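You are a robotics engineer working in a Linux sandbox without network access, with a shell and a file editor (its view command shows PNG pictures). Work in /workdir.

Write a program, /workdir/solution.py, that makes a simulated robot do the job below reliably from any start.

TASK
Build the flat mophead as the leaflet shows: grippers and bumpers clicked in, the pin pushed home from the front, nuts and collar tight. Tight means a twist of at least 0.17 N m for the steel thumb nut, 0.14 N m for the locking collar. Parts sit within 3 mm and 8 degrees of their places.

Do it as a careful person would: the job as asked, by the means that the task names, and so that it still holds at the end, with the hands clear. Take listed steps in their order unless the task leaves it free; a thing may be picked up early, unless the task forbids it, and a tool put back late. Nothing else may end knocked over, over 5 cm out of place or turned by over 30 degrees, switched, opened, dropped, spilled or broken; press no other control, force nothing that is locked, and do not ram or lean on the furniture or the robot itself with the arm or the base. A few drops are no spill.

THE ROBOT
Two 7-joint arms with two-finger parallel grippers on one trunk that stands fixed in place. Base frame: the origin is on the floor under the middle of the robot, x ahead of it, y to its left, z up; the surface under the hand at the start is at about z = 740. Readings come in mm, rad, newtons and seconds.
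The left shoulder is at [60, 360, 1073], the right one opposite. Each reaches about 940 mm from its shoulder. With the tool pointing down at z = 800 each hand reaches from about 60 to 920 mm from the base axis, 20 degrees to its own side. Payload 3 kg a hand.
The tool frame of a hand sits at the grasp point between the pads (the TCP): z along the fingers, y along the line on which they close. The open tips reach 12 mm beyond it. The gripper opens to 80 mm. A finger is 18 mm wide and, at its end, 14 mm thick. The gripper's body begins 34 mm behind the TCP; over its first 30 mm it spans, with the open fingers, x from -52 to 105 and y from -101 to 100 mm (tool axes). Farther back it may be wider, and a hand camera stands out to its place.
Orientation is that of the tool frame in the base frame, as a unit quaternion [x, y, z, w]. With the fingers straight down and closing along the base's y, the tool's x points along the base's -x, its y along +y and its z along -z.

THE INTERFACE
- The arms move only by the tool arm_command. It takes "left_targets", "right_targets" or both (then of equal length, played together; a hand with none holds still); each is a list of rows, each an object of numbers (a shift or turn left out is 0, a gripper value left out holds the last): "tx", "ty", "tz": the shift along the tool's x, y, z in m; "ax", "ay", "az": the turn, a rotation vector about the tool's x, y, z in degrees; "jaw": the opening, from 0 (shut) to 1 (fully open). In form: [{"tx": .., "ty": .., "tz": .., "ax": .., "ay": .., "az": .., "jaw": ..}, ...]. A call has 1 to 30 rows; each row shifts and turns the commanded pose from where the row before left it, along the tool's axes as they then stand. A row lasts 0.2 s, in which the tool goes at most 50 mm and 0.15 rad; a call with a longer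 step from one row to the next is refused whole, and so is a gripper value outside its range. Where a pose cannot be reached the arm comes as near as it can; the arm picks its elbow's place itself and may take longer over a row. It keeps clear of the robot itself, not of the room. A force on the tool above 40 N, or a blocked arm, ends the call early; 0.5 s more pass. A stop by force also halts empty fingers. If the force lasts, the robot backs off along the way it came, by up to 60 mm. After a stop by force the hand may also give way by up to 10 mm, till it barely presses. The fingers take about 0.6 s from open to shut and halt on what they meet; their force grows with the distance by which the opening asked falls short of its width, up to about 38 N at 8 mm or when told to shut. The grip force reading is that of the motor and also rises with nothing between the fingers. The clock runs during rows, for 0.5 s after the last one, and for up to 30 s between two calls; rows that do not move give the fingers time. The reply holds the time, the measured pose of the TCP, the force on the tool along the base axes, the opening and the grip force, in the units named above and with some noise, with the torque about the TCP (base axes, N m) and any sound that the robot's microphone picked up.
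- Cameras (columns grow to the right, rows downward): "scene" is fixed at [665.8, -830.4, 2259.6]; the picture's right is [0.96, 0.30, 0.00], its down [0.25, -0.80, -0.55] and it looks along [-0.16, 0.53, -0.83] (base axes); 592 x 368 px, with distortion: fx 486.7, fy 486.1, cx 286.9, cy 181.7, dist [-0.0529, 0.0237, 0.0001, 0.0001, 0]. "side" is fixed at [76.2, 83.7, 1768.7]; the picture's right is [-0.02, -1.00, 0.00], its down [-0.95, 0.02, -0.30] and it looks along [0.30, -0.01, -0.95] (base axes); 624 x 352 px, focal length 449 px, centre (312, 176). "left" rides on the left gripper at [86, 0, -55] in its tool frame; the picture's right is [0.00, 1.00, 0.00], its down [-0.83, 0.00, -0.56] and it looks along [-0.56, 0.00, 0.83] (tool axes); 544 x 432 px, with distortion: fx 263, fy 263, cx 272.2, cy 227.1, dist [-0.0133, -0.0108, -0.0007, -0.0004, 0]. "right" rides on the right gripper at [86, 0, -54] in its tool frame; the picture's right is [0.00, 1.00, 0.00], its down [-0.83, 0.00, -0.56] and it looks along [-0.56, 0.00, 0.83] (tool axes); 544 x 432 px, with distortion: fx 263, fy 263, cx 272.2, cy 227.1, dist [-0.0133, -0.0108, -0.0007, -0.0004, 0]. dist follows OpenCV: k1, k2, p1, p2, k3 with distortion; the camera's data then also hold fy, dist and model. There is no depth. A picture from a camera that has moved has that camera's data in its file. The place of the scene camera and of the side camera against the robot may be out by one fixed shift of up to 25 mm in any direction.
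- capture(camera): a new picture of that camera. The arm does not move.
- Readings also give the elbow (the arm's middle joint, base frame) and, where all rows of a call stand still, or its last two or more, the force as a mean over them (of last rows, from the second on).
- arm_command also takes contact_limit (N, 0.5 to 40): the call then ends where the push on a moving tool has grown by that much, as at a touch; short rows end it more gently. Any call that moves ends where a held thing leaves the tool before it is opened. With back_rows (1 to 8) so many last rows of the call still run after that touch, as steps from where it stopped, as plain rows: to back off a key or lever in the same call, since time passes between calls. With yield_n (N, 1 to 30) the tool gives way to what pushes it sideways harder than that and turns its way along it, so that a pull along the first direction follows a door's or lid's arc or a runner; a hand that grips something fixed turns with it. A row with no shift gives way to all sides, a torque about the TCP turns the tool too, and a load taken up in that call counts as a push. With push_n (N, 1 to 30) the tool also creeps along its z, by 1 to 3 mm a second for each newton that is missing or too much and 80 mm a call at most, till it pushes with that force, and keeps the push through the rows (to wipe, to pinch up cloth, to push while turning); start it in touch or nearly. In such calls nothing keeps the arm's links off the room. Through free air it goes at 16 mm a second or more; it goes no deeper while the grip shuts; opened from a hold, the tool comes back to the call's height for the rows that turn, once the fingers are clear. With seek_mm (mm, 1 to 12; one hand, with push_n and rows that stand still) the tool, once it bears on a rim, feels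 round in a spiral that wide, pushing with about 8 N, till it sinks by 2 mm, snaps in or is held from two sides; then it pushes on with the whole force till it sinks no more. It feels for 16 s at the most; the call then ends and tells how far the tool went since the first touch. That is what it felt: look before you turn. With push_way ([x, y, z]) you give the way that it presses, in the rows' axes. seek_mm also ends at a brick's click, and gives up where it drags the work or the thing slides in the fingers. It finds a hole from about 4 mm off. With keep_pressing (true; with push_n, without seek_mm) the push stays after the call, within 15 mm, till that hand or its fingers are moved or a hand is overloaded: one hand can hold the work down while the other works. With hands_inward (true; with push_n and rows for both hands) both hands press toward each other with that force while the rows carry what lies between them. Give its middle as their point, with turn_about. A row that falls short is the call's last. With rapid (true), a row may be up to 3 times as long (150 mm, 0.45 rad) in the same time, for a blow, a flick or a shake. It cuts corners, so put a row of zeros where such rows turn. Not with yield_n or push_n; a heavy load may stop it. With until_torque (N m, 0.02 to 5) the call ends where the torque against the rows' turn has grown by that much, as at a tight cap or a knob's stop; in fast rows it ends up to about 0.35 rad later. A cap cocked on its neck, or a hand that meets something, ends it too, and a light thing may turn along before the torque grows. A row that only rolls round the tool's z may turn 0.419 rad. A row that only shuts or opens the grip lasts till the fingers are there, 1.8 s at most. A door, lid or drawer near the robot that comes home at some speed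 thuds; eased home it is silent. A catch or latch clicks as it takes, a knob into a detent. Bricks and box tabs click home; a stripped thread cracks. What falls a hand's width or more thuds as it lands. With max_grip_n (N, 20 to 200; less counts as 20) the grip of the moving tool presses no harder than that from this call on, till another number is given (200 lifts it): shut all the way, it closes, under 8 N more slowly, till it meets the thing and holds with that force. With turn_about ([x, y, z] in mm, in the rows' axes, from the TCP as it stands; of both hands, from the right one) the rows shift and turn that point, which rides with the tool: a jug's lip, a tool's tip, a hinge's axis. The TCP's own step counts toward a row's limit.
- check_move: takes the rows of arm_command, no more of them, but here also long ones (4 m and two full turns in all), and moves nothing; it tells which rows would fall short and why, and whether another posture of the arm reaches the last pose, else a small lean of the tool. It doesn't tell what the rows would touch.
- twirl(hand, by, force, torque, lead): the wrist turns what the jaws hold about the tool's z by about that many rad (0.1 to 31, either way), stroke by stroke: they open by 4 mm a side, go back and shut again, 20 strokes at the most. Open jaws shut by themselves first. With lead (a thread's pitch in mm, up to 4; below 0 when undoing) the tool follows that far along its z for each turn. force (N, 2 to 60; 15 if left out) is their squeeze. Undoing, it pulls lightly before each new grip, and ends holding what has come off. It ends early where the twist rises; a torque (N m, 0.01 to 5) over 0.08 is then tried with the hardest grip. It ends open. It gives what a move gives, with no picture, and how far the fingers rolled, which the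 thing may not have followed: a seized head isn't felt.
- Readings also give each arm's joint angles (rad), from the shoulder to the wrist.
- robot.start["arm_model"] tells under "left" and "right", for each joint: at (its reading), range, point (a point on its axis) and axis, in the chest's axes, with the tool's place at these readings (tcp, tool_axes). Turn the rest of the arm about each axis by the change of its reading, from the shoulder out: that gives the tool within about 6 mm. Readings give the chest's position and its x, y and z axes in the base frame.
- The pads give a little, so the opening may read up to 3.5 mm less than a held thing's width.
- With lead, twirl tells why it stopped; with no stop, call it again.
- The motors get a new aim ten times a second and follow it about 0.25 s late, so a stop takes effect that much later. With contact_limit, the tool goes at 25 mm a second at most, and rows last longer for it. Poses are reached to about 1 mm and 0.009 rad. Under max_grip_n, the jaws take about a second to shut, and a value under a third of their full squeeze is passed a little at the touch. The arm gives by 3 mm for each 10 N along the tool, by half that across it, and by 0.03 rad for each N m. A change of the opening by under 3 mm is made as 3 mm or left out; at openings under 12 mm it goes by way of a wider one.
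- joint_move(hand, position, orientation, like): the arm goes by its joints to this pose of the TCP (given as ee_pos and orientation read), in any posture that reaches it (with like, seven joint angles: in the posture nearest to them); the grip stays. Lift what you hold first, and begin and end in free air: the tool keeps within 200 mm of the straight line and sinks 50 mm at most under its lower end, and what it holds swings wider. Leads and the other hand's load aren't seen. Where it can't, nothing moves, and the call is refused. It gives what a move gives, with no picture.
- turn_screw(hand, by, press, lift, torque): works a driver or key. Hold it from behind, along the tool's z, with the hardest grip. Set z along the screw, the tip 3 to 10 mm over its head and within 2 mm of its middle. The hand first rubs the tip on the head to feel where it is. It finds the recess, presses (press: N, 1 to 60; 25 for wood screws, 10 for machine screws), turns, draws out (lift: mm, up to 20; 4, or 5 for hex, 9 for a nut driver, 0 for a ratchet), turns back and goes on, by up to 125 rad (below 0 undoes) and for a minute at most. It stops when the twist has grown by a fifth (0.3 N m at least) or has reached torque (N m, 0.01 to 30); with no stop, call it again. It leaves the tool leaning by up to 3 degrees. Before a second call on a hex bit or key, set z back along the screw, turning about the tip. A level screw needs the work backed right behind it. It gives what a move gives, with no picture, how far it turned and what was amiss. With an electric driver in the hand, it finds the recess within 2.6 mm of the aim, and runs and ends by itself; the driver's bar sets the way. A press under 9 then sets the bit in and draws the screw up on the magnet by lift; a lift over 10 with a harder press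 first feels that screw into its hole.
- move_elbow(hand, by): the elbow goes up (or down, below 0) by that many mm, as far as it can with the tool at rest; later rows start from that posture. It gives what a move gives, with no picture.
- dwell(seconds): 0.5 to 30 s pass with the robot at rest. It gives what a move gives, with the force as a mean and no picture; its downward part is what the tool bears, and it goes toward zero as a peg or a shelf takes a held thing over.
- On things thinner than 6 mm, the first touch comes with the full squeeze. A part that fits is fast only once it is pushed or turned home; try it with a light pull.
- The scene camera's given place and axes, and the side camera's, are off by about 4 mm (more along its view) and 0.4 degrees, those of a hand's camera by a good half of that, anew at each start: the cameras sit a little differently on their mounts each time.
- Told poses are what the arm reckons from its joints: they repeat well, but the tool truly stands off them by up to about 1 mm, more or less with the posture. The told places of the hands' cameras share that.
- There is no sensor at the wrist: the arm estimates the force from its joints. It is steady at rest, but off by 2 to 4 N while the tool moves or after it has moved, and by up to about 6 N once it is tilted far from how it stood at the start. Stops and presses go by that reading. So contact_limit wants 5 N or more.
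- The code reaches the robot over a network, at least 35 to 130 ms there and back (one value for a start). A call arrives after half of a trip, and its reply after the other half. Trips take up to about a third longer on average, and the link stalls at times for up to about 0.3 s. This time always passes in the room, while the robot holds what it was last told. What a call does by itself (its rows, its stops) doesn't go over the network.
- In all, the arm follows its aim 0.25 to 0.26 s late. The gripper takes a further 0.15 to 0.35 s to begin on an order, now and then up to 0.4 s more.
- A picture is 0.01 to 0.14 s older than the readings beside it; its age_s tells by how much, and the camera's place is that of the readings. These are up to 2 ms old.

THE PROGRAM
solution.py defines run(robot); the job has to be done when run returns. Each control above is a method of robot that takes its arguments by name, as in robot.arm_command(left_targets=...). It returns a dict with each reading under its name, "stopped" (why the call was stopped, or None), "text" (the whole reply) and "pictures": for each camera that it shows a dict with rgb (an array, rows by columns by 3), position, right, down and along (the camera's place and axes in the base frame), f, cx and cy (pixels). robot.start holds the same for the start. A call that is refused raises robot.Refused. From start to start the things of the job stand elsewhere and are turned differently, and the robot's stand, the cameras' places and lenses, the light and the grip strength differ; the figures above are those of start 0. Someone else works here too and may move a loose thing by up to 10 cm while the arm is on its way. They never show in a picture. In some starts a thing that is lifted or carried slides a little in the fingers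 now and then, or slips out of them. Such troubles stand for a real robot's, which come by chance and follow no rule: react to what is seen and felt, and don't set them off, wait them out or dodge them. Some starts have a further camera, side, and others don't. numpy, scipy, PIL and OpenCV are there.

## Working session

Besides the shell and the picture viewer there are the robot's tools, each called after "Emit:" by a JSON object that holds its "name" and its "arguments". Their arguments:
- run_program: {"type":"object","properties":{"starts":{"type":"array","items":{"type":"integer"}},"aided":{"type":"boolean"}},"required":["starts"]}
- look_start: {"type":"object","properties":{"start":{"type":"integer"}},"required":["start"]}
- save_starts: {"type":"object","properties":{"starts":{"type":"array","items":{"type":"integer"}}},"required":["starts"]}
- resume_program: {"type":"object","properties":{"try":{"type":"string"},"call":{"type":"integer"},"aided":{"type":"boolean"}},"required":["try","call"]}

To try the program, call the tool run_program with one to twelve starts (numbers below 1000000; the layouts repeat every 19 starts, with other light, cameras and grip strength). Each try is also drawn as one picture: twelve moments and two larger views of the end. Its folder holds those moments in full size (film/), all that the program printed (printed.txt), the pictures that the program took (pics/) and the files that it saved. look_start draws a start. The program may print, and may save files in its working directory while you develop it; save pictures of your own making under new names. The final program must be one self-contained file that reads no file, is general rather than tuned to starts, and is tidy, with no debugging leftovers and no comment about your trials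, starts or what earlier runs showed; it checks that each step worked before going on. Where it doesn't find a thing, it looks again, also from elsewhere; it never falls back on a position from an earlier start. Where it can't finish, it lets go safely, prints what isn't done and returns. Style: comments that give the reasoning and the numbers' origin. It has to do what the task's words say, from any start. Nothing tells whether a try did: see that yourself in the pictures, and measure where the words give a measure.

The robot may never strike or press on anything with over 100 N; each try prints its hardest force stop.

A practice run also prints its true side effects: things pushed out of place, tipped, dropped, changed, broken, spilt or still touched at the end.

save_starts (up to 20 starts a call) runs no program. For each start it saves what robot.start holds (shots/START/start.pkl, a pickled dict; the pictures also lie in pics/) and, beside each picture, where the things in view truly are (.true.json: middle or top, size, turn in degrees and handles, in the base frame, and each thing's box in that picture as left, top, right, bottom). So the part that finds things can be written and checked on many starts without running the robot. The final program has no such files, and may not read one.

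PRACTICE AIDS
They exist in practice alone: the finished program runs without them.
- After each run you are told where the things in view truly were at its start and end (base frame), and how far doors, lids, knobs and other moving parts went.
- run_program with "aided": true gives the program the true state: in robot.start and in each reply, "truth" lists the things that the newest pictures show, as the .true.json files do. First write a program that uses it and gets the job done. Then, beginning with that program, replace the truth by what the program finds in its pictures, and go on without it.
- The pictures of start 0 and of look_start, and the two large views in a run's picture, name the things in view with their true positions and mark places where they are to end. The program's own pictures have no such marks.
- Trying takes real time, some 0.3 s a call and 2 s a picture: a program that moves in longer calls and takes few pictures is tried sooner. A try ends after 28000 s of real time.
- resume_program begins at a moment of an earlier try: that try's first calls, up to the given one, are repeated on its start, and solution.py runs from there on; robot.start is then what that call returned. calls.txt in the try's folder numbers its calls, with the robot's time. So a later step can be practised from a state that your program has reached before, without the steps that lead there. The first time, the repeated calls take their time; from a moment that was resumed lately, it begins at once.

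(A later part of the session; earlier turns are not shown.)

```bash
cd /workdir && wc -l src/*.py && cat src/a_geo.py
```

```text
  315 src/a_geo.py
  227 src/b_vis.py
  195 src/c_find.py
  203 src/d_arm.py
  162 src/e_bench.py
  213 src/f_plan.py
  476 src/g_job.py
 1791 total
import copy
import functools
import itertools
from collections import namedtuple

import cv2
import numpy as np
from scipy.spatial.transform import Rotation


# ---------------------------------------------------------------------------------------------
# Geometry. Lengths are in mm and angles in degrees, unless a name says otherwise.
# ---------------------------------------------------------------------------------------------

def rot(axis, degrees):
    return cv2.Rodrigues(np.eye(3)['xyz'.index(axis)] * np.radians(degrees))[0]


def turn_of(matrix):
    """The rotation vector of a matrix, in degrees."""
    return np.degrees(Rotation.from_matrix(matrix).as_rotvec())


def wrap(angle, period=360.0):
    return (angle + period / 2) % period - period / 2


def norm(vector):
    return float(np.linalg.norm(vector))


class Pose:
    """A rigid placement: outer = R @ inner + p."""

    def __init__(self, p=(0, 0, 0), R=None):
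        self.p = np.array(p, float)
        self.R = np.eye(3) if R is None else np.array(R, float)

    def __matmul__(self, other):
        return Pose(self.R @ other.p + self.p, self.R @ other.R)

    def __call__(self, points):
        return np.asarray(points, float) @ self.R.T + self.p

    def __repr__(self):
        return f'({self.p[0]:.1f}, {self.p[1]:.1f}, {self.p[2]:.1f}; yaw {self.yaw:.1f}, lean {self.lean:.1f})'

    @property
    def inv(self):
        return Pose(-self.R.T @ self.p, self.R.T)

    @property
    def yaw(self):
        """Taken from the y axis, which stays level when a tool tilts forward."""
        return float(np.degrees(np.arctan2(-self.R[0, 1], self.R[1, 1])))

    @property
    def lean(self):
        return float(np.degrees(np.arccos(min(1.0, abs(self.R[2, 2])))))

    def moved(self, shift):
        return Pose(self.p + shift, self.R)

    def raised(self, by):
        return self.moved((0, 0, by))

    def at_height(self, z):
        return Pose((*self.p[:2], z), self.R)

    def nudged(self, by):
        """Shifted by by[:3] and turned by by[3:], both in its own axes."""
        return self @ Pose(by[:3], cv2.Rodrigues(np.radians(by[3:6]))[0])

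    def to(self, other):
        """The nudge that takes this pose to the other."""
        step = self.inv @ other
        return np.r_[step.p, turn_of(step.R)]


def level(x, y, z, yaw=0.0):
    return Pose((x, y, z), rot('z', yaw))


def downward(p, yaw=0.0, tilt=0.0):
    """A tool pose with the fingers down, tilted away from the camera's side by tilt."""
    return Pose(p, rot('z', yaw) @ rot('y', 180 - tilt))


def spaced(lo, hi, step):
    count = max(1, int(round((hi - lo) / step)))
    return lo + (np.arange(count) + 0.5) * (hi - lo) / count


class Box:
    """A box along a part's axes. The tone names its colour; drawn tells if its edges are matched."""

    def __init__(self, x, y, z, tone='grey', drawn=True):
        self.lo, self.hi = np.sort(np.array([x, y, z], float), axis=1).T
        self.tone, self.drawn = tone, drawn

    def enter(self, eye, rays, grow=0.0):
        """How far along each ray the solid begins (inf for a miss)."""
        rays = np.where(np.abs(rays) < 1e-9, 1e-9, rays)
        a, b = (self.lo - grow - eye) / rays, (self.hi + grow - eye) / rays
        near, far = np.minimum(a, b).max(1), np.maximum(a, b).min(1)
        return np.where((near < far) & (far > 0), near, np.inf)

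    def distance(self, points):
        out = np.maximum(self.lo - points, points - self.hi)
        return np.linalg.norm(np.maximum(out, 0), axis=1) + np.minimum(out.max(1), 0)

    @property
    def corners(self):
        return mesh(*zip(self.lo, self.hi))

    def outline(self, eye, step):
        """Points along the edges, and the edges' directions there."""
        points, tangents = [], []
        for k in range(3):
            i, j = (k + 1) % 3, (k + 2) % 3
            along = spaced(self.lo[k], self.hi[k], step)
            for a, b in itertools.product((self.lo, self.hi), repeat=2):
                edge = np.empty((len(along), 3))
                edge[:, i], edge[:, j], edge[:, k] = a[i], b[j], along
                points.append(edge)
                tangents.append(np.tile(np.eye(3)[k], (len(along), 1)))
        return np.vstack(points), np.vstack(tangents)


class Round:
    """A cylinder along one of a part's axes; with a bore it is a tube."""

    def __init__(self, axis, at, radius, span, tone='grey', drawn=True, bore=0.0):
        self.k = 'xyz'.index(axis)
        self.across = [i for i in range(3) if i != self.k]
        self.at, self.radius, self.span = np.array(at, float), radius, np.sort(span)
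        self.tone, self.drawn, self.bore = tone, drawn, bore

    def _within(self, eye, rays, radius):
        e, d = eye[self.across] - self.at, rays[:, self.across]
        a, b = (d * d).sum(1) + 1e-12, d @ e
        root = np.sqrt(np.maximum(b * b - a * (e @ e - radius * radius), 0))
        return (-b - root) / a, (-b + root) / a

    def enter(self, eye, rays, grow=0.0):
        d = np.where(np.abs(rays[:, self.k]) < 1e-9, 1e-9, rays[:, self.k])
        a, b = (self.span[0] - grow - eye[self.k]) / d, (self.span[1] + grow - eye[self.k]) / d
        near, far = self._within(eye, rays, self.radius + grow)
        near, far = np.maximum(near, np.minimum(a, b)), np.minimum(far, np.maximum(a, b))
        if self.bore:
            first, last = self._within(eye, rays, self.bore - grow)
            near = np.where((first < near) & (near < last), last, near)
        return np.where((near < far) & (far > 0), near, np.inf)

    def _lift(self, across, along):
        points = np.empty((len(across), 3))
        points[:, self.across], points[:, self.k] = across, along
        return points

    def rims(self, step):
        points, tangents = [], []
        for radius in filter(None, (self.radius, self.bore)):
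            angle = spaced(0, 2 * np.pi, min(step / radius, 0.5))
            ring = np.c_[np.cos(angle), np.sin(angle)]
            for end in self.span:
                points.append(self._lift(self.at + radius * ring, end))
                tangents.append(self._lift(ring[:, ::-1] * [-1, 1], 0))
        return points, tangents

    def outline(self, eye, step):
        """The rims, and the two lines along which the eye's rays graze the side."""
        points, tangents = self.rims(step)
        e = eye[self.across] - self.at
        half = np.arccos(min(1.0, self.radius / (np.hypot(*e) + 1e-9)))
        along = spaced(*self.span, step)
        for angle in np.arctan2(e[1], e[0]) + np.array([-half, half]):
            graze = self.at + self.radius * np.array([np.cos(angle), np.sin(angle)])
            points.append(self._lift(np.tile(graze, (len(along), 1)), along))
            tangents.append(self._lift(np.zeros((len(along), 2)), 1))
        return np.vstack(points), np.vstack(tangents)


class Hole(Round):
    """A narrow bore, of which only the mouths are seen."""

    def __init__(self, axis, at, radius, span):
        super().__init__(axis, at, radius, span, 'hole')

    def enter(self, eye, rays, grow=0.0):
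        return np.full(len(rays), np.inf)

    def outline(self, eye, step):
        return tuple(map(np.vstack, self.rims(step / 2)))


class Placed:
    """A solid of one part, as it sits on another."""

    def __init__(self, solid, pose, drawn):
        self.solid, self.pose, self.back = solid, pose, pose.inv
        self.tone, self.drawn = solid.tone, solid.drawn and drawn

    def enter(self, eye, rays, grow=0.0):
        return self.solid.enter(self.back(eye), rays @ self.pose.R, grow)

    def outline(self, eye, step):
        points, tangents = self.solid.outline(self.back(eye), step)
        return self.pose(points), tangents @ self.pose.R.T


def first_hit(solids, eye, rays, grow=0.0):
    """How far along each ray the nearest solid lies, and which one that is."""
    depth = np.array([solid.enter(eye, rays, grow) for solid in solids])
    return depth.min(0), depth.argmin(0)


def mesh(*axes):
    return np.stack(np.meshgrid(*axes, indexing='ij'), -1).reshape(-1, len(axes))


def skin(shape, pose, step):
    """Points on a shape's edges and on the faces that show from above, with their tones."""
    eye = pose.inv(pose.p + (0, 1, 1e5))
    edges = [pose(solid.outline(eye, step)[0]) for solid in shape]
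    which = np.concatenate([np.full(len(edge), k) for k, edge in enumerate(edges)])
    edges = np.vstack(edges)
    rays = pose.inv(mesh(*(spaced(lo, hi, step) for lo, hi in zip(edges.min(0)[:2], edges.max(0))), pose.p[2:])) - eye
    depth, hit = first_hit(shape, eye, rays)
    met = np.isfinite(depth)
    tones = np.array([solid.tone for solid in shape])[np.r_[which, hit[met]]]
    return np.vstack([edges, pose(eye + rays[met] * depth[met, None])]), tones


# ---------------------------------------------------------------------------------------------
# The parts, as measured in close pictures. Each has its origin under its middle, as it stands
# on the table. The frame's x runs along it, and its y points to the back.
# ---------------------------------------------------------------------------------------------

TABLE = 740.0               # as the task gives it; every descent is guarded by force
SIDES = (1, -1)
ROUND = ('gripper', 'nut', 'collar')
CORNERS = tuple(itertools.product(SIDES, SIDES))
PLATE = 10.0                # the frame's thickness
BLOCK_TOP = 24.0            # the top of the blocks that carry the studs
STUD_X, STUD_TOP = 64.0, 51.0
RING_X, RING_Y, RING_TOP = 124.0, 24.0, 14.0
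PEG_X, PEG_Y, PEG_TOP = 176.0, 26.0, 17.0
CLAMP_HOLE = 12.5           # from the clamp's middle
CHEEK, FORK_TOP, FORK_FLOOR, FORK_HOLE = 14.4, 44.8, 18.5, 34.0
SOCKET_TOP = 95.5
PIN_HEAD, PIN_SHAFT = 17.3, 32.2    # the pin's origin is on its axis, under the head; x to the tip

SHAPES = {
    'frame': [Box((-190, 190), (-45, 45), (0, PLATE), drawn=False)]
    + [Box((s * 42.15, s * 77.85), (-9.85, 9.85), (PLATE, BLOCK_TOP - 0.1), 'black') for s in SIDES]
    + [Round('z', (s * STUD_X, 0), 3, (BLOCK_TOP - 0.1, STUD_TOP), drawn=False) for s in SIDES]
    + [Round('z', (s * RING_X, t * RING_Y), 14.4, (PLATE, RING_TOP), 'black', bore=10.65) for s, t in CORNERS]
    + [Box((s * 22.6, s * 37.85), (t * 5.6, t * 9.9), (PLATE, BLOCK_TOP - 0.1), 'black') for s, t in CORNERS]
    + [Round('z', (s * PEG_X, t * PEG_Y), 4, (PLATE, PEG_TOP), drawn=False) for s, t in CORNERS],
    'gripper': [Round('z', (0, 0), 14.3, (5.5, 14.2), 'blue'), Round('z', (0, 0), 10, (0, 5.5), 'blue', drawn=False)],
    'bumper': [Box((-13.85, 13.85), (-46.8, 46.8), (0.4, 14.9), 'yellow')],
    'fork': [Box((-21.65, 21.65), (-14.2, 14.2), (0.3, 17), 'green'), Round('x', (0, 8.9), 4.8, (-37.1, 37.1), 'green')]
    + [Box((-13.8, 13.8), (s * 7.5, s * CHEEK), (17, FORK_TOP - 0.2), 'green') for s in SIDES]
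    + [Hole('y', (0, FORK_HOLE), 4.5, (s * 7.5, s * CHEEK)) for s in SIDES],
    'clamp': [Box((-26.3, 26.3), (-14.35, 14.35), (0, 16.8)), Hole('z', (CLAMP_HOLE, 0), 3.75, (6, 16.8))],
    'nut': [Round('z', (0, 0), 12, (4, 13.9)), Hole('z', (0, 0), 3.25, (4, 13.9))],
    'socket': [Box((-11.8, 11.8), (-6.85, 6.85), (0, 33.3), 'black'), Hole('y', (0, 15.4), 4.35, (-6.85, 6.85)),
               Round('z', (0, 0), 15.7, (33.3, 77.8), 'black'), Round('z', (0, 0), 13.9, (77.8, 95), 'black')],
    'pin': [Round('x', (0, 0), 7.2, (-PIN_HEAD, 0), 'red'), Round('x', (0, 0), 3.95, (0, PIN_SHAFT - 0.5))],
    'collar': [Round('z', (0, 0), 19.65, (0.2, 21.7), 'red', bore=15.2)],
    # An A3 board that leans back by 27 degrees on a prop; its origin is under the middle of its foot.
    'leaflet': [Placed(Box((-210, 210), (0, 4), (0, 297)), Pose(R=rot('x', -27)), False),
                Box((-210, 210), (10, 193), (0, 5), drawn=False)],
}


# height: of the TCP over the part's base (the pin's axis); it keeps the tips 2 to 3 mm off what lies below.
# entry: how deep the part goes in. push: in N; a click takes up to 22. seats: its places in the frame's axes.
# holds: the hand's yaw and place on the part, and the width that the jaws then read; the best comes first.
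# The order of the parts is the leaflet's.
Part = namedtuple('Part', 'name height entry push seats holds')
PARTS = {
    'gripper': Part('cloth gripper', 18, 4, 26, [level(s * RING_X, t * RING_Y, PLATE) for s, t in CORNERS], [(0, 0, 0, 27.5)]),
    'bumper': Part('bumper', 15, 7, 26, [level(s * PEG_X, 0, PLATE) for s in SIDES],
                   [(90, 0, y, 27.4) for y in (0, 16, -16, 36, -36)]),
    'fork': Part('fork', 39, 14, 8, [level(0, 0, PLATE)], [(0, 0, 0, 28.7), (90, 0, 11, 27.5), (90, 0, -11, 27.5)]),
    'clamp': Part('clamp', 15, 33.5, 8, [level(s * (STUD_X - CLAMP_HOLE), 0, 17.5, 90 - 90 * s) for s in SIDES],
                  [(yaw, x, 0, 28.5) for x in (0, 14, -14) for yaw in (0, 180)] + [(yaw, 0, 0, 52.4) for yaw in (90, 270)]),
    'nut': Part('thumb nut', 15.5, 10.5, 6, [level(s * STUD_X, 0, 34.5) for s in SIDES], [(0, 0, 0, 23.8)]),
    'socket': Part('socket', 72, 26.5, 8, [level(0, 0, PLATE + FORK_FLOOR)], [(yaw, 0, 0, 31.7) for yaw in range(0, 180, 30)]),
    'pin': Part('pin', 6.7, PIN_SHAFT, 13, [level(0, -CHEEK, PLATE + FORK_HOLE, 90)], [(180, 0, 0, 13.5), (0, 0, 0, 13.5)]),
    'collar': Part('collar', 19, 9.5, 6, [level(0, 0, 106)], [(0, 0, 0, 38.9)]),
}

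# length: how far the part is screwed down. height: of the TCP over its final base, such that the pads
# have it all the way. tight: the task's least twist in N m.
Thread = namedtuple('Thread', 'pitch length height tight')
THREADS = {'nut': Thread(1.0, 6.0, 17, 0.17), 'collar': Thread(3.0, 8.5, 20, 0.14)}


def fingers(width):
    """The fingers at an opening, in tool axes: the pad with its holder, and the stem above."""
    return [Box(x, (s * (width / 2 + lo), s * (width / 2 + hi)), z)
            for s in SIDES for x, lo, hi, z in (((-9, 9), 0, 14.5, (-6, 10.5)), ((-10.5, 10.5), 9, 21, (-18, -4)),
                                                ((-10.5, 10.5), 12, 27, (-40, -18)))]


def hand(width):
    """Fingers, body, the box at its back and the camera with its strut, as they show in the pictures."""
    return fingers(width) + [Box((-21, 21), (-101, 101), (-50, -34)), Box((-32, 32), (-103, 103), (-110, -44)),
                             Box((-52, -31), (-18, 18), (-82, -36)), Box((72, 106), (-46, 46), (-88, -44)),
                             Box((30, 75), (-20, 20), (-100, -66))]


HAND_CORNERS = np.vstack([box.corners for box in hand(80)])
```

```bash
cd /workdir && cat src/g_job.py
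```

```text
# ---------------------------------------------------------------------------------------------
# The job
# ---------------------------------------------------------------------------------------------

# The fork and the socket sit with play, so what goes onto them is aimed at them, not at the frame.
BASES = {'socket': ('fork', (3, 3, 1, 1, 0.3, 1)), 'pin': ('fork', (2, 2, 1, 0.3, 0.3, 1)), 'collar': ('socket', (3, 3, 1, 1, 1, 1))}
CLICKED = {'gripper': 14.2, 'bumper': 14.9}     # the parts that click in, and their heights
TIPS = 12.4                                     # how far the shut tips reach beyond the TCP


class Job:
    def __init__(self, robot):
        self.link = Link(robot)
        self.arms = [Arm(self.link, name) for name in ('left', 'right')]
        self.bench = Bench()
        self.planner = Planner(self.bench, self.arms)
        self.tight = []
        self.surveys = 0

    # Getting about and looking round

    def other(self, arm):
        return self.arms[arm is self.arms[0]]

    def try_routes(self, arm, goal, flipped=False):
        for start, end, joints in itertools.islice(self.planner.routes(arm, goal, flipped), 8):
            arm.go(start)
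            if arm.posture(end, joints):
                arm.go(goal)
                return True
        return False

    def travel(self, arm, goal, flipped=False):
        if not self.try_routes(arm, goal, flipped):
            self.park(arm)
            if not self.try_routes(arm, goal, flipped):
                raise Trouble(f'there is no clear way for the {arm.name} hand')

    def park(self, arm):
        if norm(arm.pose.to(arm.parked)) > 5 and not self.try_routes(arm, arm.parked):
            # With no way known to be clear, the one that begins high is the safest.
            arm.line(arm.pose.at_height(max(arm.pose.p[2], TABLE + 220)))
            arm.swing(arm.parked)

    def survey(self, leniency=0.0):
        """Each hand looks down from four places over its half of the table; every other time, from others."""
        shift = np.array([-30, -45]) * (self.surveys % 2)
        self.surveys += 1
        views = []
        for arm in self.arms:
            self.park(arm)
        for arm in self.arms:
            arm.jaw(80)
            own = []
            for x, y in np.array([(440, 370), (440, 125), (670, 125), (670, 370)]) + shift:
                arm.swing(Pose((x, y * arm.side, arm.parked.p[2]), arm.parked.R))
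                own.append(arm.look())
            arm.swing(arm.parked)
            if arm.tint is None:
                arm.calibrate(own)
            views += own
        self.bench.survey(views, leniency)

    def refit(self, thing, views):
        """Places a loose part more exactly. From afar, the socket's turn and the clamp's ends are in doubt."""
        kind, yaws = thing.kind, {'socket': range(0, 180, 30), 'clamp': (0, 180)}.get(thing.kind, (0,))
        fits = [fit_widely(views, thing.shape, thing.pose @ level(0, 0, 0, yaw), slack_at_rest(kind, thing.pose, 4, 8),
                           self.bench.hiding(thing)) for yaw in yaws]
        best = max(fits, key=lambda fit: fit.share + 0.03 * (fit is fits[0]))
        if best.share < 0.42:
            raise Trouble(f'the {PARTS[kind].name} is not where it was')
        thing.move(best.pose if kind == 'pin' or thing.tipped else best.pose.at_height(thing.pose.p[2]))

    def refit_frame(self, view, others):
        """The frame is loose, and work on it shifts it by a few mm."""
        frame = self.bench.frame

        def fit_from(*shift):
            return fit_shape([view], frame.shape, frame.pose @ level(*shift), (3, 3, 1.5, 0.3, 0.3, 1), others, (8, 5, 3, 2))

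        fit = fit_from(0, 0, 0)
        if fit.count < 40:
            return      # too little of it is in view to tell anything
        if fit.share < 0.6:
            fit = max((fit_from(*shift) for shift in mesh((-8, 0, 8), (-8, 0, 8), [0], (-2.5, 0, 2.5))), key=lambda fit: fit.share)
        if fit.share < 0.5:
            raise Trouble('the frame is not where it was')
        frame.move(level(*fit.pose.p[:2], TABLE, fit.pose.yaw))

    def refit_part(self, view, kind, seat, slack, others=(), offsets=(Pose(),)):
        """The best fit of a part that sits on the frame, at one of the offsets from its seat."""
        frame = self.bench.frame.pose
        others = [(self.bench.assembly(seat), frame), *others]
        return max((fit_shape([view], SHAPES[kind], frame @ seat @ offset, slack, others) for offset in offsets), key=lambda fit: fit.share)

    # Taking and leaving

    def take(self, planning):
        """Plans, looks from high up, plans anew if the part lies otherwise, looks from near by, and takes it."""
        for _ in range(3):
            plan = planning()
            if plan is None:
                raise Trouble('the part was not found, or no hand can get at it')
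            arm, thing = plan.arm, plan.thing
            thing.move(plan.start)
            self.park(self.other(arm))
            self.travel(arm, (plan.start @ plan.grip).raised(115), plan.flipped)
            arm.jaw(plan.width + 12)
            high = arm.look()
            self.bench.check_unmoved(high)
            self.refit(thing, [high])
            change = plan.start.to(thing.pose)
            if norm(change[:2]) < 7 and norm(change[3:]) < 10:
                break
        else:
            raise Trouble(f'the {PARTS[thing.kind].name} looks different each time')
        arm.go((thing.pose @ plan.grip).raised(45), rest=1)
        self.refit(thing, [arm.look()])
        grasp = thing.pose @ plan.grip
        arm.go(grasp.raised(30), stride=8)
        if arm.feel(grasp, 8, 4):
            if arm.pose.p[2] > grasp.p[2] + 4:
                raise Trouble(f'something is in the way at the {PARTS[thing.kind].name}')
            arm.go(arm.pose.raised(1))
        self.grip(arm, thing, plan.width)
        return plan

    def grip(self, arm, thing, width):
        """Shuts the jaws, measures the part's pose in them while the table still fixes its height, and lifts it."""
        arm.jaw(0)
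        if abs(arm.width - width) > 2.5:
            raise Trouble(f'the jaws shut on {arm.width} mm, not on the {PARTS[thing.kind].name}')
        view = arm.look()
        fit = fit_widely([view], thing.shape, thing.pose, slack_at_rest(thing.kind, thing.pose, 2, 3), self.bench.hiding(thing))
        self.bench.loose.remove(thing)
        arm.load, arm.inhand, arm.held_width = thing, view.tool.inv @ fit.pose, arm.width
        arm.sighted = self.sight_load(arm, view, arm.inhand)
        arm.go(arm.pose.raised(26), stride=15)      # clear of the socket's stand
        if abs(arm.width - arm.held_width) > 3:
            self.set_down(arm)
            raise Trouble(f'the {PARTS[thing.kind].name} slides down in the fingers')

    def sight_load(self, arm, view, inhand):
        """The held part's pose in the tool as one picture gives it. It can slide along the pads and
        swivel between them."""
        shape = [Placed(solid, inhand, True) for solid in arm.load.shape]
        fit = fit_widely([view], shape, view.tool, (3, 0.5, 3, 0.5, 5, 0.5))
        return Fit(view.tool.inv @ fit.pose @ inhand, fit.share, fit.edges)

    def follow_load(self, arm, view):
        """Checks that the part is still held. One picture misjudges depth, so only a plain shift of
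        the outline from where it was first seen counts as a slide."""
        name = PARTS[arm.load.kind].name
        if abs(arm.width - arm.held_width) > 3:
            raise Trouble(f'the {name} has slipped from the fingers')
        now = self.sight_load(arm, view, arm.sighted.pose)
        slide = now.pose @ arm.sighted.pose.inv
        slid = any(np.abs(e.misses(view.tool @ slide) - e.misses(view.tool)).max() > 2.5 for e in now.edges)
        # A like background takes away up to 40 % of the edges; a new pose has to be better proven.
        if now.share < (0.75 if slid else 0.5) * arm.sighted.share:
            raise Trouble(f'the {name} has shifted far in the fingers')
        if slid:
            arm.inhand, arm.sighted = slide @ arm.inhand, now
        return [(arm.load.shape, view.tool @ arm.inhand)]

    def let_go(self, arm, gap=10):
        thing, pose = arm.load, arm.pose @ arm.inhand
        arm.load = None
        arm.jaw(arm.width + gap)
        return thing, pose

    def set_down(self, arm):
        """Puts the load down by feel, however it sits in the jaws."""
        arm.feel(arm.pose.at_height(TABLE), 6, 2.5)
        self.let_go(arm)

    def lay(self, arm, place, gap=10):
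        """Sets the load on the table and opens the jaws."""
        self.travel(arm, (place @ arm.inhand.inv).raised(60))
        self.follow_load(arm, arm.look())
        goal = place @ arm.inhand.inv
        arm.feel(goal.raised(5), 8, 4) or arm.feel(goal.raised(-4))
        if arm.pose.p[2] > goal.p[2] + 7:
            self.bench.fixed.append(clutter(place.p[:2] + mesh((-20, 20), (-20, 20))))
            raise Trouble('the free spot is taken')
        thing, pose = self.let_go(arm, gap)
        thing.move(at_rest(thing.kind, pose.p[:2], place.yaw))
        self.bench.loose.append(thing)
        return thing

    def move_aside(self, plan):
        tipped = plan.thing.tipped
        self.lay(plan.arm, plan.place)
        plan.arm.go(plan.arm.pose.raised(60))
        if tipped:
            self.survey()

    # Putting together

    def aim(self, arm, seat, turn=Pose()):
        """Looks, and tells where the tool must be for its load to sit in the seat."""
        view, kind = arm.look(), arm.load.kind
        held = self.follow_load(arm, view)
        self.refit_frame(view, held)
        place = self.bench.frame.pose @ seat
        if kind in BASES:
            base, slack = BASES[kind]
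            fit = self.refit_part(view, base, PARTS[base].seats[0], slack, held)
            if fit.share < 0.4:
                raise Trouble(f'the {PARTS[base].name} is not in its place')
            seen = fit.pose @ PARTS[base].seats[0].inv @ seat
            place = level(*seen.p[:2], seen.p[2] if kind == 'pin' else place.p[2], seen.yaw)
        return place @ turn @ arm.inhand.inv

    def mount(self, plan):
        """Lowers the held part into its seat, pushes it home and lets go."""
        arm, kind, seat, snaps = plan.arm, plan.thing.kind, plan.seat, self.link.snaps
        part, start = PARTS[kind], seat.raised(THREADS[kind].length if kind in THREADS else 0)
        turn = level(0, 0, 0, plan.place.yaw - (self.bench.frame.pose @ seat).yaw)
        goal = self.bench.frame.pose @ start @ turn @ arm.inhand.inv
        self.travel(arm, goal.raised(part.entry + 45))
        goal = self.aim(arm, start, turn)
        for _ in range(3):
            arm.go(goal.raised(part.entry + 10), rest=1)
            goal = self.aim(arm, start, turn)
            if self.lower(arm, goal, part) or self.link.snaps > snaps:
                break
            arm.feel(arm.pose.at_height(goal.p[2] + part.entry + 10), 10, 4)
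        else:
            raise Trouble(f'the {part.name} does not go in')
        self.let_go(arm)
        self.bench.set_built(self.bench.built + [(kind, seat)])
        arm.go(arm.pose.raised(50), rest=1)
        self.inspect(arm, kind, seat, start @ turn)
        if kind in CLICKED and self.link.snaps == snaps:
            self.press(arm, kind, seat)

    def lower(self, arm, goal, part):
        """Goes down till the part bears, and tells if it got home. On a rim it feels round for the way in."""
        def gap():
            return arm.pose.p[2] - goal.p[2]

        arm.go(goal.raised(part.entry + 3), stride=3)
        arm.feel(goal.raised(-4))
        if gap() > 2.5:
            # A part that has only caught on a chamfer goes on; a search would then drag the frame about.
            arm.push(8)
        if gap() > 2.5:
            arm.push(part.push, seek_mm=4)
        elif part.push > 20:
            arm.push(part.push)
        return gap() < 2.5

    def inspect(self, arm, kind, seat, expected):
        """Checks by sight that a part has stayed where it was left."""
        view = arm.look()
        self.refit_frame(view, [])
        frame = self.bench.frame.pose
        fit = fit_shape([view], SHAPES[kind], frame @ expected, (2, 2, 2, 1, 1, 2 * (kind not in ROUND)), [(self.bench.assembly(seat), frame)])
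        if fit.share < 0.3 or norm((frame @ expected).to(fit.pose)[:3]) > 5:
            self.bench.set_built([entry for entry in self.bench.built if entry[1] is not seat])
            raise Trouble(f'the {PARTS[kind].name} does not sit in its place')

    def press(self, arm, kind, seat):
        """Clicks a part in with the shut tips."""
        top = downward((self.bench.frame.pose @ seat)((0, 0, CLICKED[kind] + TIPS)), arm.pose.yaw)
        arm.jaw(0)
        arm.go(top.raised(35), top.raised(7))
        arm.feel(top.raised(-4))
        arm.push(30)
        arm.go(top.raised(50))

    def screw(self, kind, seat):
        """Screws a nut or the collar down in strokes, and tightens it."""
        thread, width = THREADS[kind], PARTS[kind].holds[0][3]
        tcp = (self.bench.frame.pose @ seat).raised(thread.height).p
        plan = self.planner.screwing(kind, tcp)
        if plan is None:
            raise Trouble(f'no hand has room to turn the {PARTS[kind].name}')
        _, arm, yaw, stroke = plan
        self.park(self.other(arm))
        self.travel(arm, downward(tcp, yaw).raised(50))
        arm.jaw(width + 10)
        view = arm.look()
        self.bench.check_unmoved(view)
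        self.refit_frame(view, [])
        fit = self.refit_part(view, kind, seat, (2, 2, 1, 0, 0, 0), offsets=[level(0, 0, up) for up in np.linspace(0, thread.length, 3)])
        if fit.share < 0.5:
            raise Trouble(f'the {PARTS[kind].name} is not on its thread')
        ready = downward((*fit.pose.p[:2], tcp[2]), yaw)
        arm.go(ready.raised(25))
        if arm.feel(ready, 8, 4) and arm.pose.p[2] > tcp[2] + 3:
            raise Trouble(f'the fingers do not pass round the {PARTS[kind].name}')

        def twist(angle, torque):
            """One stroke at a time, so that the hand stays where it has room. Tells if the torque was met."""
            reply = self.link.call('twirl', hand=arm.name, by=np.radians(angle), torque=torque, lead=thread.pitch)
            arm.go(ready)
            return 'torque asked' in (reply['stopped'] or '')

        if not any(twist(stroke, thread.tight) for _ in range(int(2 * 360 * thread.length / thread.pitch / stroke))):
            raise Trouble(f'the {PARTS[kind].name} does not get tight')
        # Half as much again for margin, or as much as the pads can give before they slip.
        twist(30, 1.6 * thread.tight)
        arm.go(ready.raised(50), rest=1)
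        self.inspect(arm, kind, seat, seat)
        self.tight.append(seat)

    def insert_pin(self, plan):
        arm, seat = plan.arm, plan.seat
        # The jaws open by 2 mm a side only, so that the pin can't roll off while the hand tilts.
        pin = self.lay(arm, plan.place, 4)
        arm.go(arm.pose.raised(2), (pin.pose @ PIN_HOLD).raised(3), rest=1)
        self.refit(pin, [arm.look()])
        grasp = at_rest('pin', pin.pose.p[:2], plan.place.yaw) @ PIN_HOLD
        arm.go(grasp.raised(3))
        if arm.feel(grasp.raised(-4), 5, 1):
            arm.go(arm.pose.raised(1.2), rest=1)
        self.grip(arm, pin, plan.width)

        def short(gap):
            return Pose((-gap, 0, 0))

        self.travel(arm, self.bench.frame.pose @ seat @ short(60) @ arm.inhand.inv, flipped=True)
        goal = self.aim(arm, seat)
        self.hold_frame(self.other(arm))
        way = (self.bench.frame.pose @ seat).R[:, 0]

        def gap():
            return (goal.p - arm.pose.p) @ way

        try:
            for _ in range(3):
                for ahead in (50, 41):
                    arm.go(goal.moved(-ahead * way), rest=1)
                    goal = self.aim(arm, seat)
                arm.go(goal.moved(-36 * way), rest=1)
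                arm.feel(goal.moved(2 * way), 6)
                if gap() > 28:
                    arm.push(12, way, seek_mm=3)
                if gap() < 28:
                    # It catches as it enters the rear cheek. The held frame stands 14 N.
                    arm.feel(goal.moved(4 * way), PARTS['pin'].push, 1)
                if gap() < 8:
                    break
                arm.line(arm.pose.moved((gap() - 50) * way), stride=3)
            else:
                raise Trouble('the pin does not go in')
            self.let_go(arm)
            self.bench.set_built(self.bench.built + [('pin', seat)])
            arm.go(arm.pose.moved(-30 * way), rest=1)
            self.push_pin_home(arm, 0)
        finally:
            helper = self.other(arm)
            helper.line(helper.pose.raised(70))
            self.park(helper)

    def hold_frame(self, arm):
        """Presses the loose frame to the table, on a rear gripper, turned to keep clear of the other hand."""
        frame = self.bench.frame.pose
        top = downward(frame((-arm.side * RING_X, RING_Y, PLATE + CLICKED['gripper'] + TIPS)), frame.yaw + 90 - arm.side * 140)
        arm.jaw(0)
        self.travel(arm, top.raised(70))
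        arm.go(top.raised(6))
        arm.feel(top.raised(-4))
        arm.push(30, keep_pressing=True)

    def push_pin_home(self, arm, least):
        """With the hand in front of the pin: pushes it in with the shut tips, so many times at least
        and till it is seen to be home. The pictures put its head up to 1.5 mm too far out."""
        seat = PARTS['pin'].seats[0]
        for pushes in range(4):
            view = arm.look()
            self.refit_frame(view, [])
            fork = self.refit_part(view, 'fork', PARTS['fork'].seats[0], BASES['pin'][1]).pose
            home = fork @ PARTS['fork'].seats[0].inv @ seat
            fit = self.refit_part(view, 'pin', seat, (3, 1, 1, 0, 0.3, 0.3), offsets=[Pose((-out, 0, 0)) for out in (0, 4, 8, 12)])
            out = -home.to(fit.pose)[0]
            if fit.share > 0.4 and out < 2.5 and pushes >= least:
                return
            # At this slant the tips' front edge lies 15 mm ahead of the TCP and 3.7 mm under it.
            touch = level(*home.p, home.yaw) @ downward((-PIN_HEAD - 15, 0, 3.7), 180, PIN_TILT)
            way, back = home.R[:, 0], arm.pose
            arm.jaw(0)
            arm.go(touch.moved(-(out + 6) * way), rest=1)
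            arm.feel(touch.moved(1.5 * way), 6 + out, 1)
            arm.go(back, rest=1)
            arm.jaw(30)
        raise Trouble('the pin is not home')

    def check_pin(self):
        """Twisting the collar works the pin out a little."""
        before = self.bench.frame.pose @ PARTS['pin'].seats[0] @ Pose((-35, 0, 0)) @ PIN_HOLD
        best = cheapest((self.planner.cost(arm, before, 30, [self.bench.frame], (0, 50), True), arm) for arm in self.arms)
        if best is None:
            raise Trouble('no hand gets in front of the pin')
        arm = best[1]
        self.park(self.other(arm))
        arm.jaw(30)
        self.travel(arm, before.moved(before.R[:, 2] * (-30, -30, 0)), flipped=True)
        arm.go(before, rest=1)
        self.push_pin_home(arm, 1)

    # The steps, and what is done when one goes wrong

    def free_pin(self):
        if self.planner.freeing_pin():
            self.move_aside(self.take(self.planner.freeing_pin))

    def fit_part(self, kind, count):
        """Sees to it that so many parts of a kind are on the frame."""
        moved = []
        while len(PARTS[kind].seats) - len(self.bench.open_seats(kind)) < count:
            plan = self.take(lambda: self.planner.next_move(kind, moved))
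            if plan.seat is None:
                self.move_aside(plan)
                moved.append(plan.thing)
                if len(moved) > 4:
                    raise Trouble(f'no hand can get at the {PARTS[kind].name}')
            elif kind == 'pin':
                self.insert_pin(plan)
            else:
                self.mount(plan)
        for _, seat in [entry for entry in self.bench.built if entry[0] == kind and kind in THREADS]:
            if seat not in self.tight:
                self.screw(kind, seat)

    def stand_clear(self, anywhere=False):
        """Lays what is held at a free place, or just where it is, and takes the hands away."""
        for arm in sorted(self.arms, key=lambda arm: arm.pose.p[2]):
            if arm.load and arm.width > 8:
                if not anywhere:
                    arm.feel(arm.pose.at_height(max(arm.pose.p[2], TABLE + 110)), 15, 5)
                    self.travel(arm, (self.planner.putting_down(arm) @ arm.inhand.inv).raised(60))
                self.set_down(arm)
            arm.load = None
            if arm.pose.p[2] < TABLE + 160:
                arm.jaw(arm.width + 6)
                arm.line(arm.pose.raised(50))
            self.park(arm)

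    def attempt(self, step, tries=6):
        """Does a step; after a trouble it clears the hands, looks round again and begins the step anew."""
        for failures in range(tries):
            try:
                if failures or self.bench.frame is None:
                    self.stand_clear(anywhere=failures > 3)
                    self.survey(0.04 * max(failures - 1, 0))
                step()
                return True
            except Trouble as trouble:
                print(f'Trouble: {trouble}.')
        return False

    def steps(self):
        yield 'making room for the pin', self.free_pin
        for kind, part in PARTS.items():
            for count in range(1, len(part.seats) + 1):
                yield f'{part.name} {count} of {len(part.seats)}', functools.partial(self.fit_part, kind, count)
        yield 'the last check of the pin', self.check_pin


def run(robot):
    job = Job(robot)
    undone = list(job.steps())
    while undone and job.attempt(undone[0][1]):
        undone.pop(0)
    for anywhere in (False, True):
        try:
            job.stand_clear(anywhere)
            break
        except Trouble as trouble:
            print(f'The hands are not clear: {trouble}.')
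    print(f"Not done: {', '.join(name for name, _ in undone)}." if undone else 'The mophead is built.')
```

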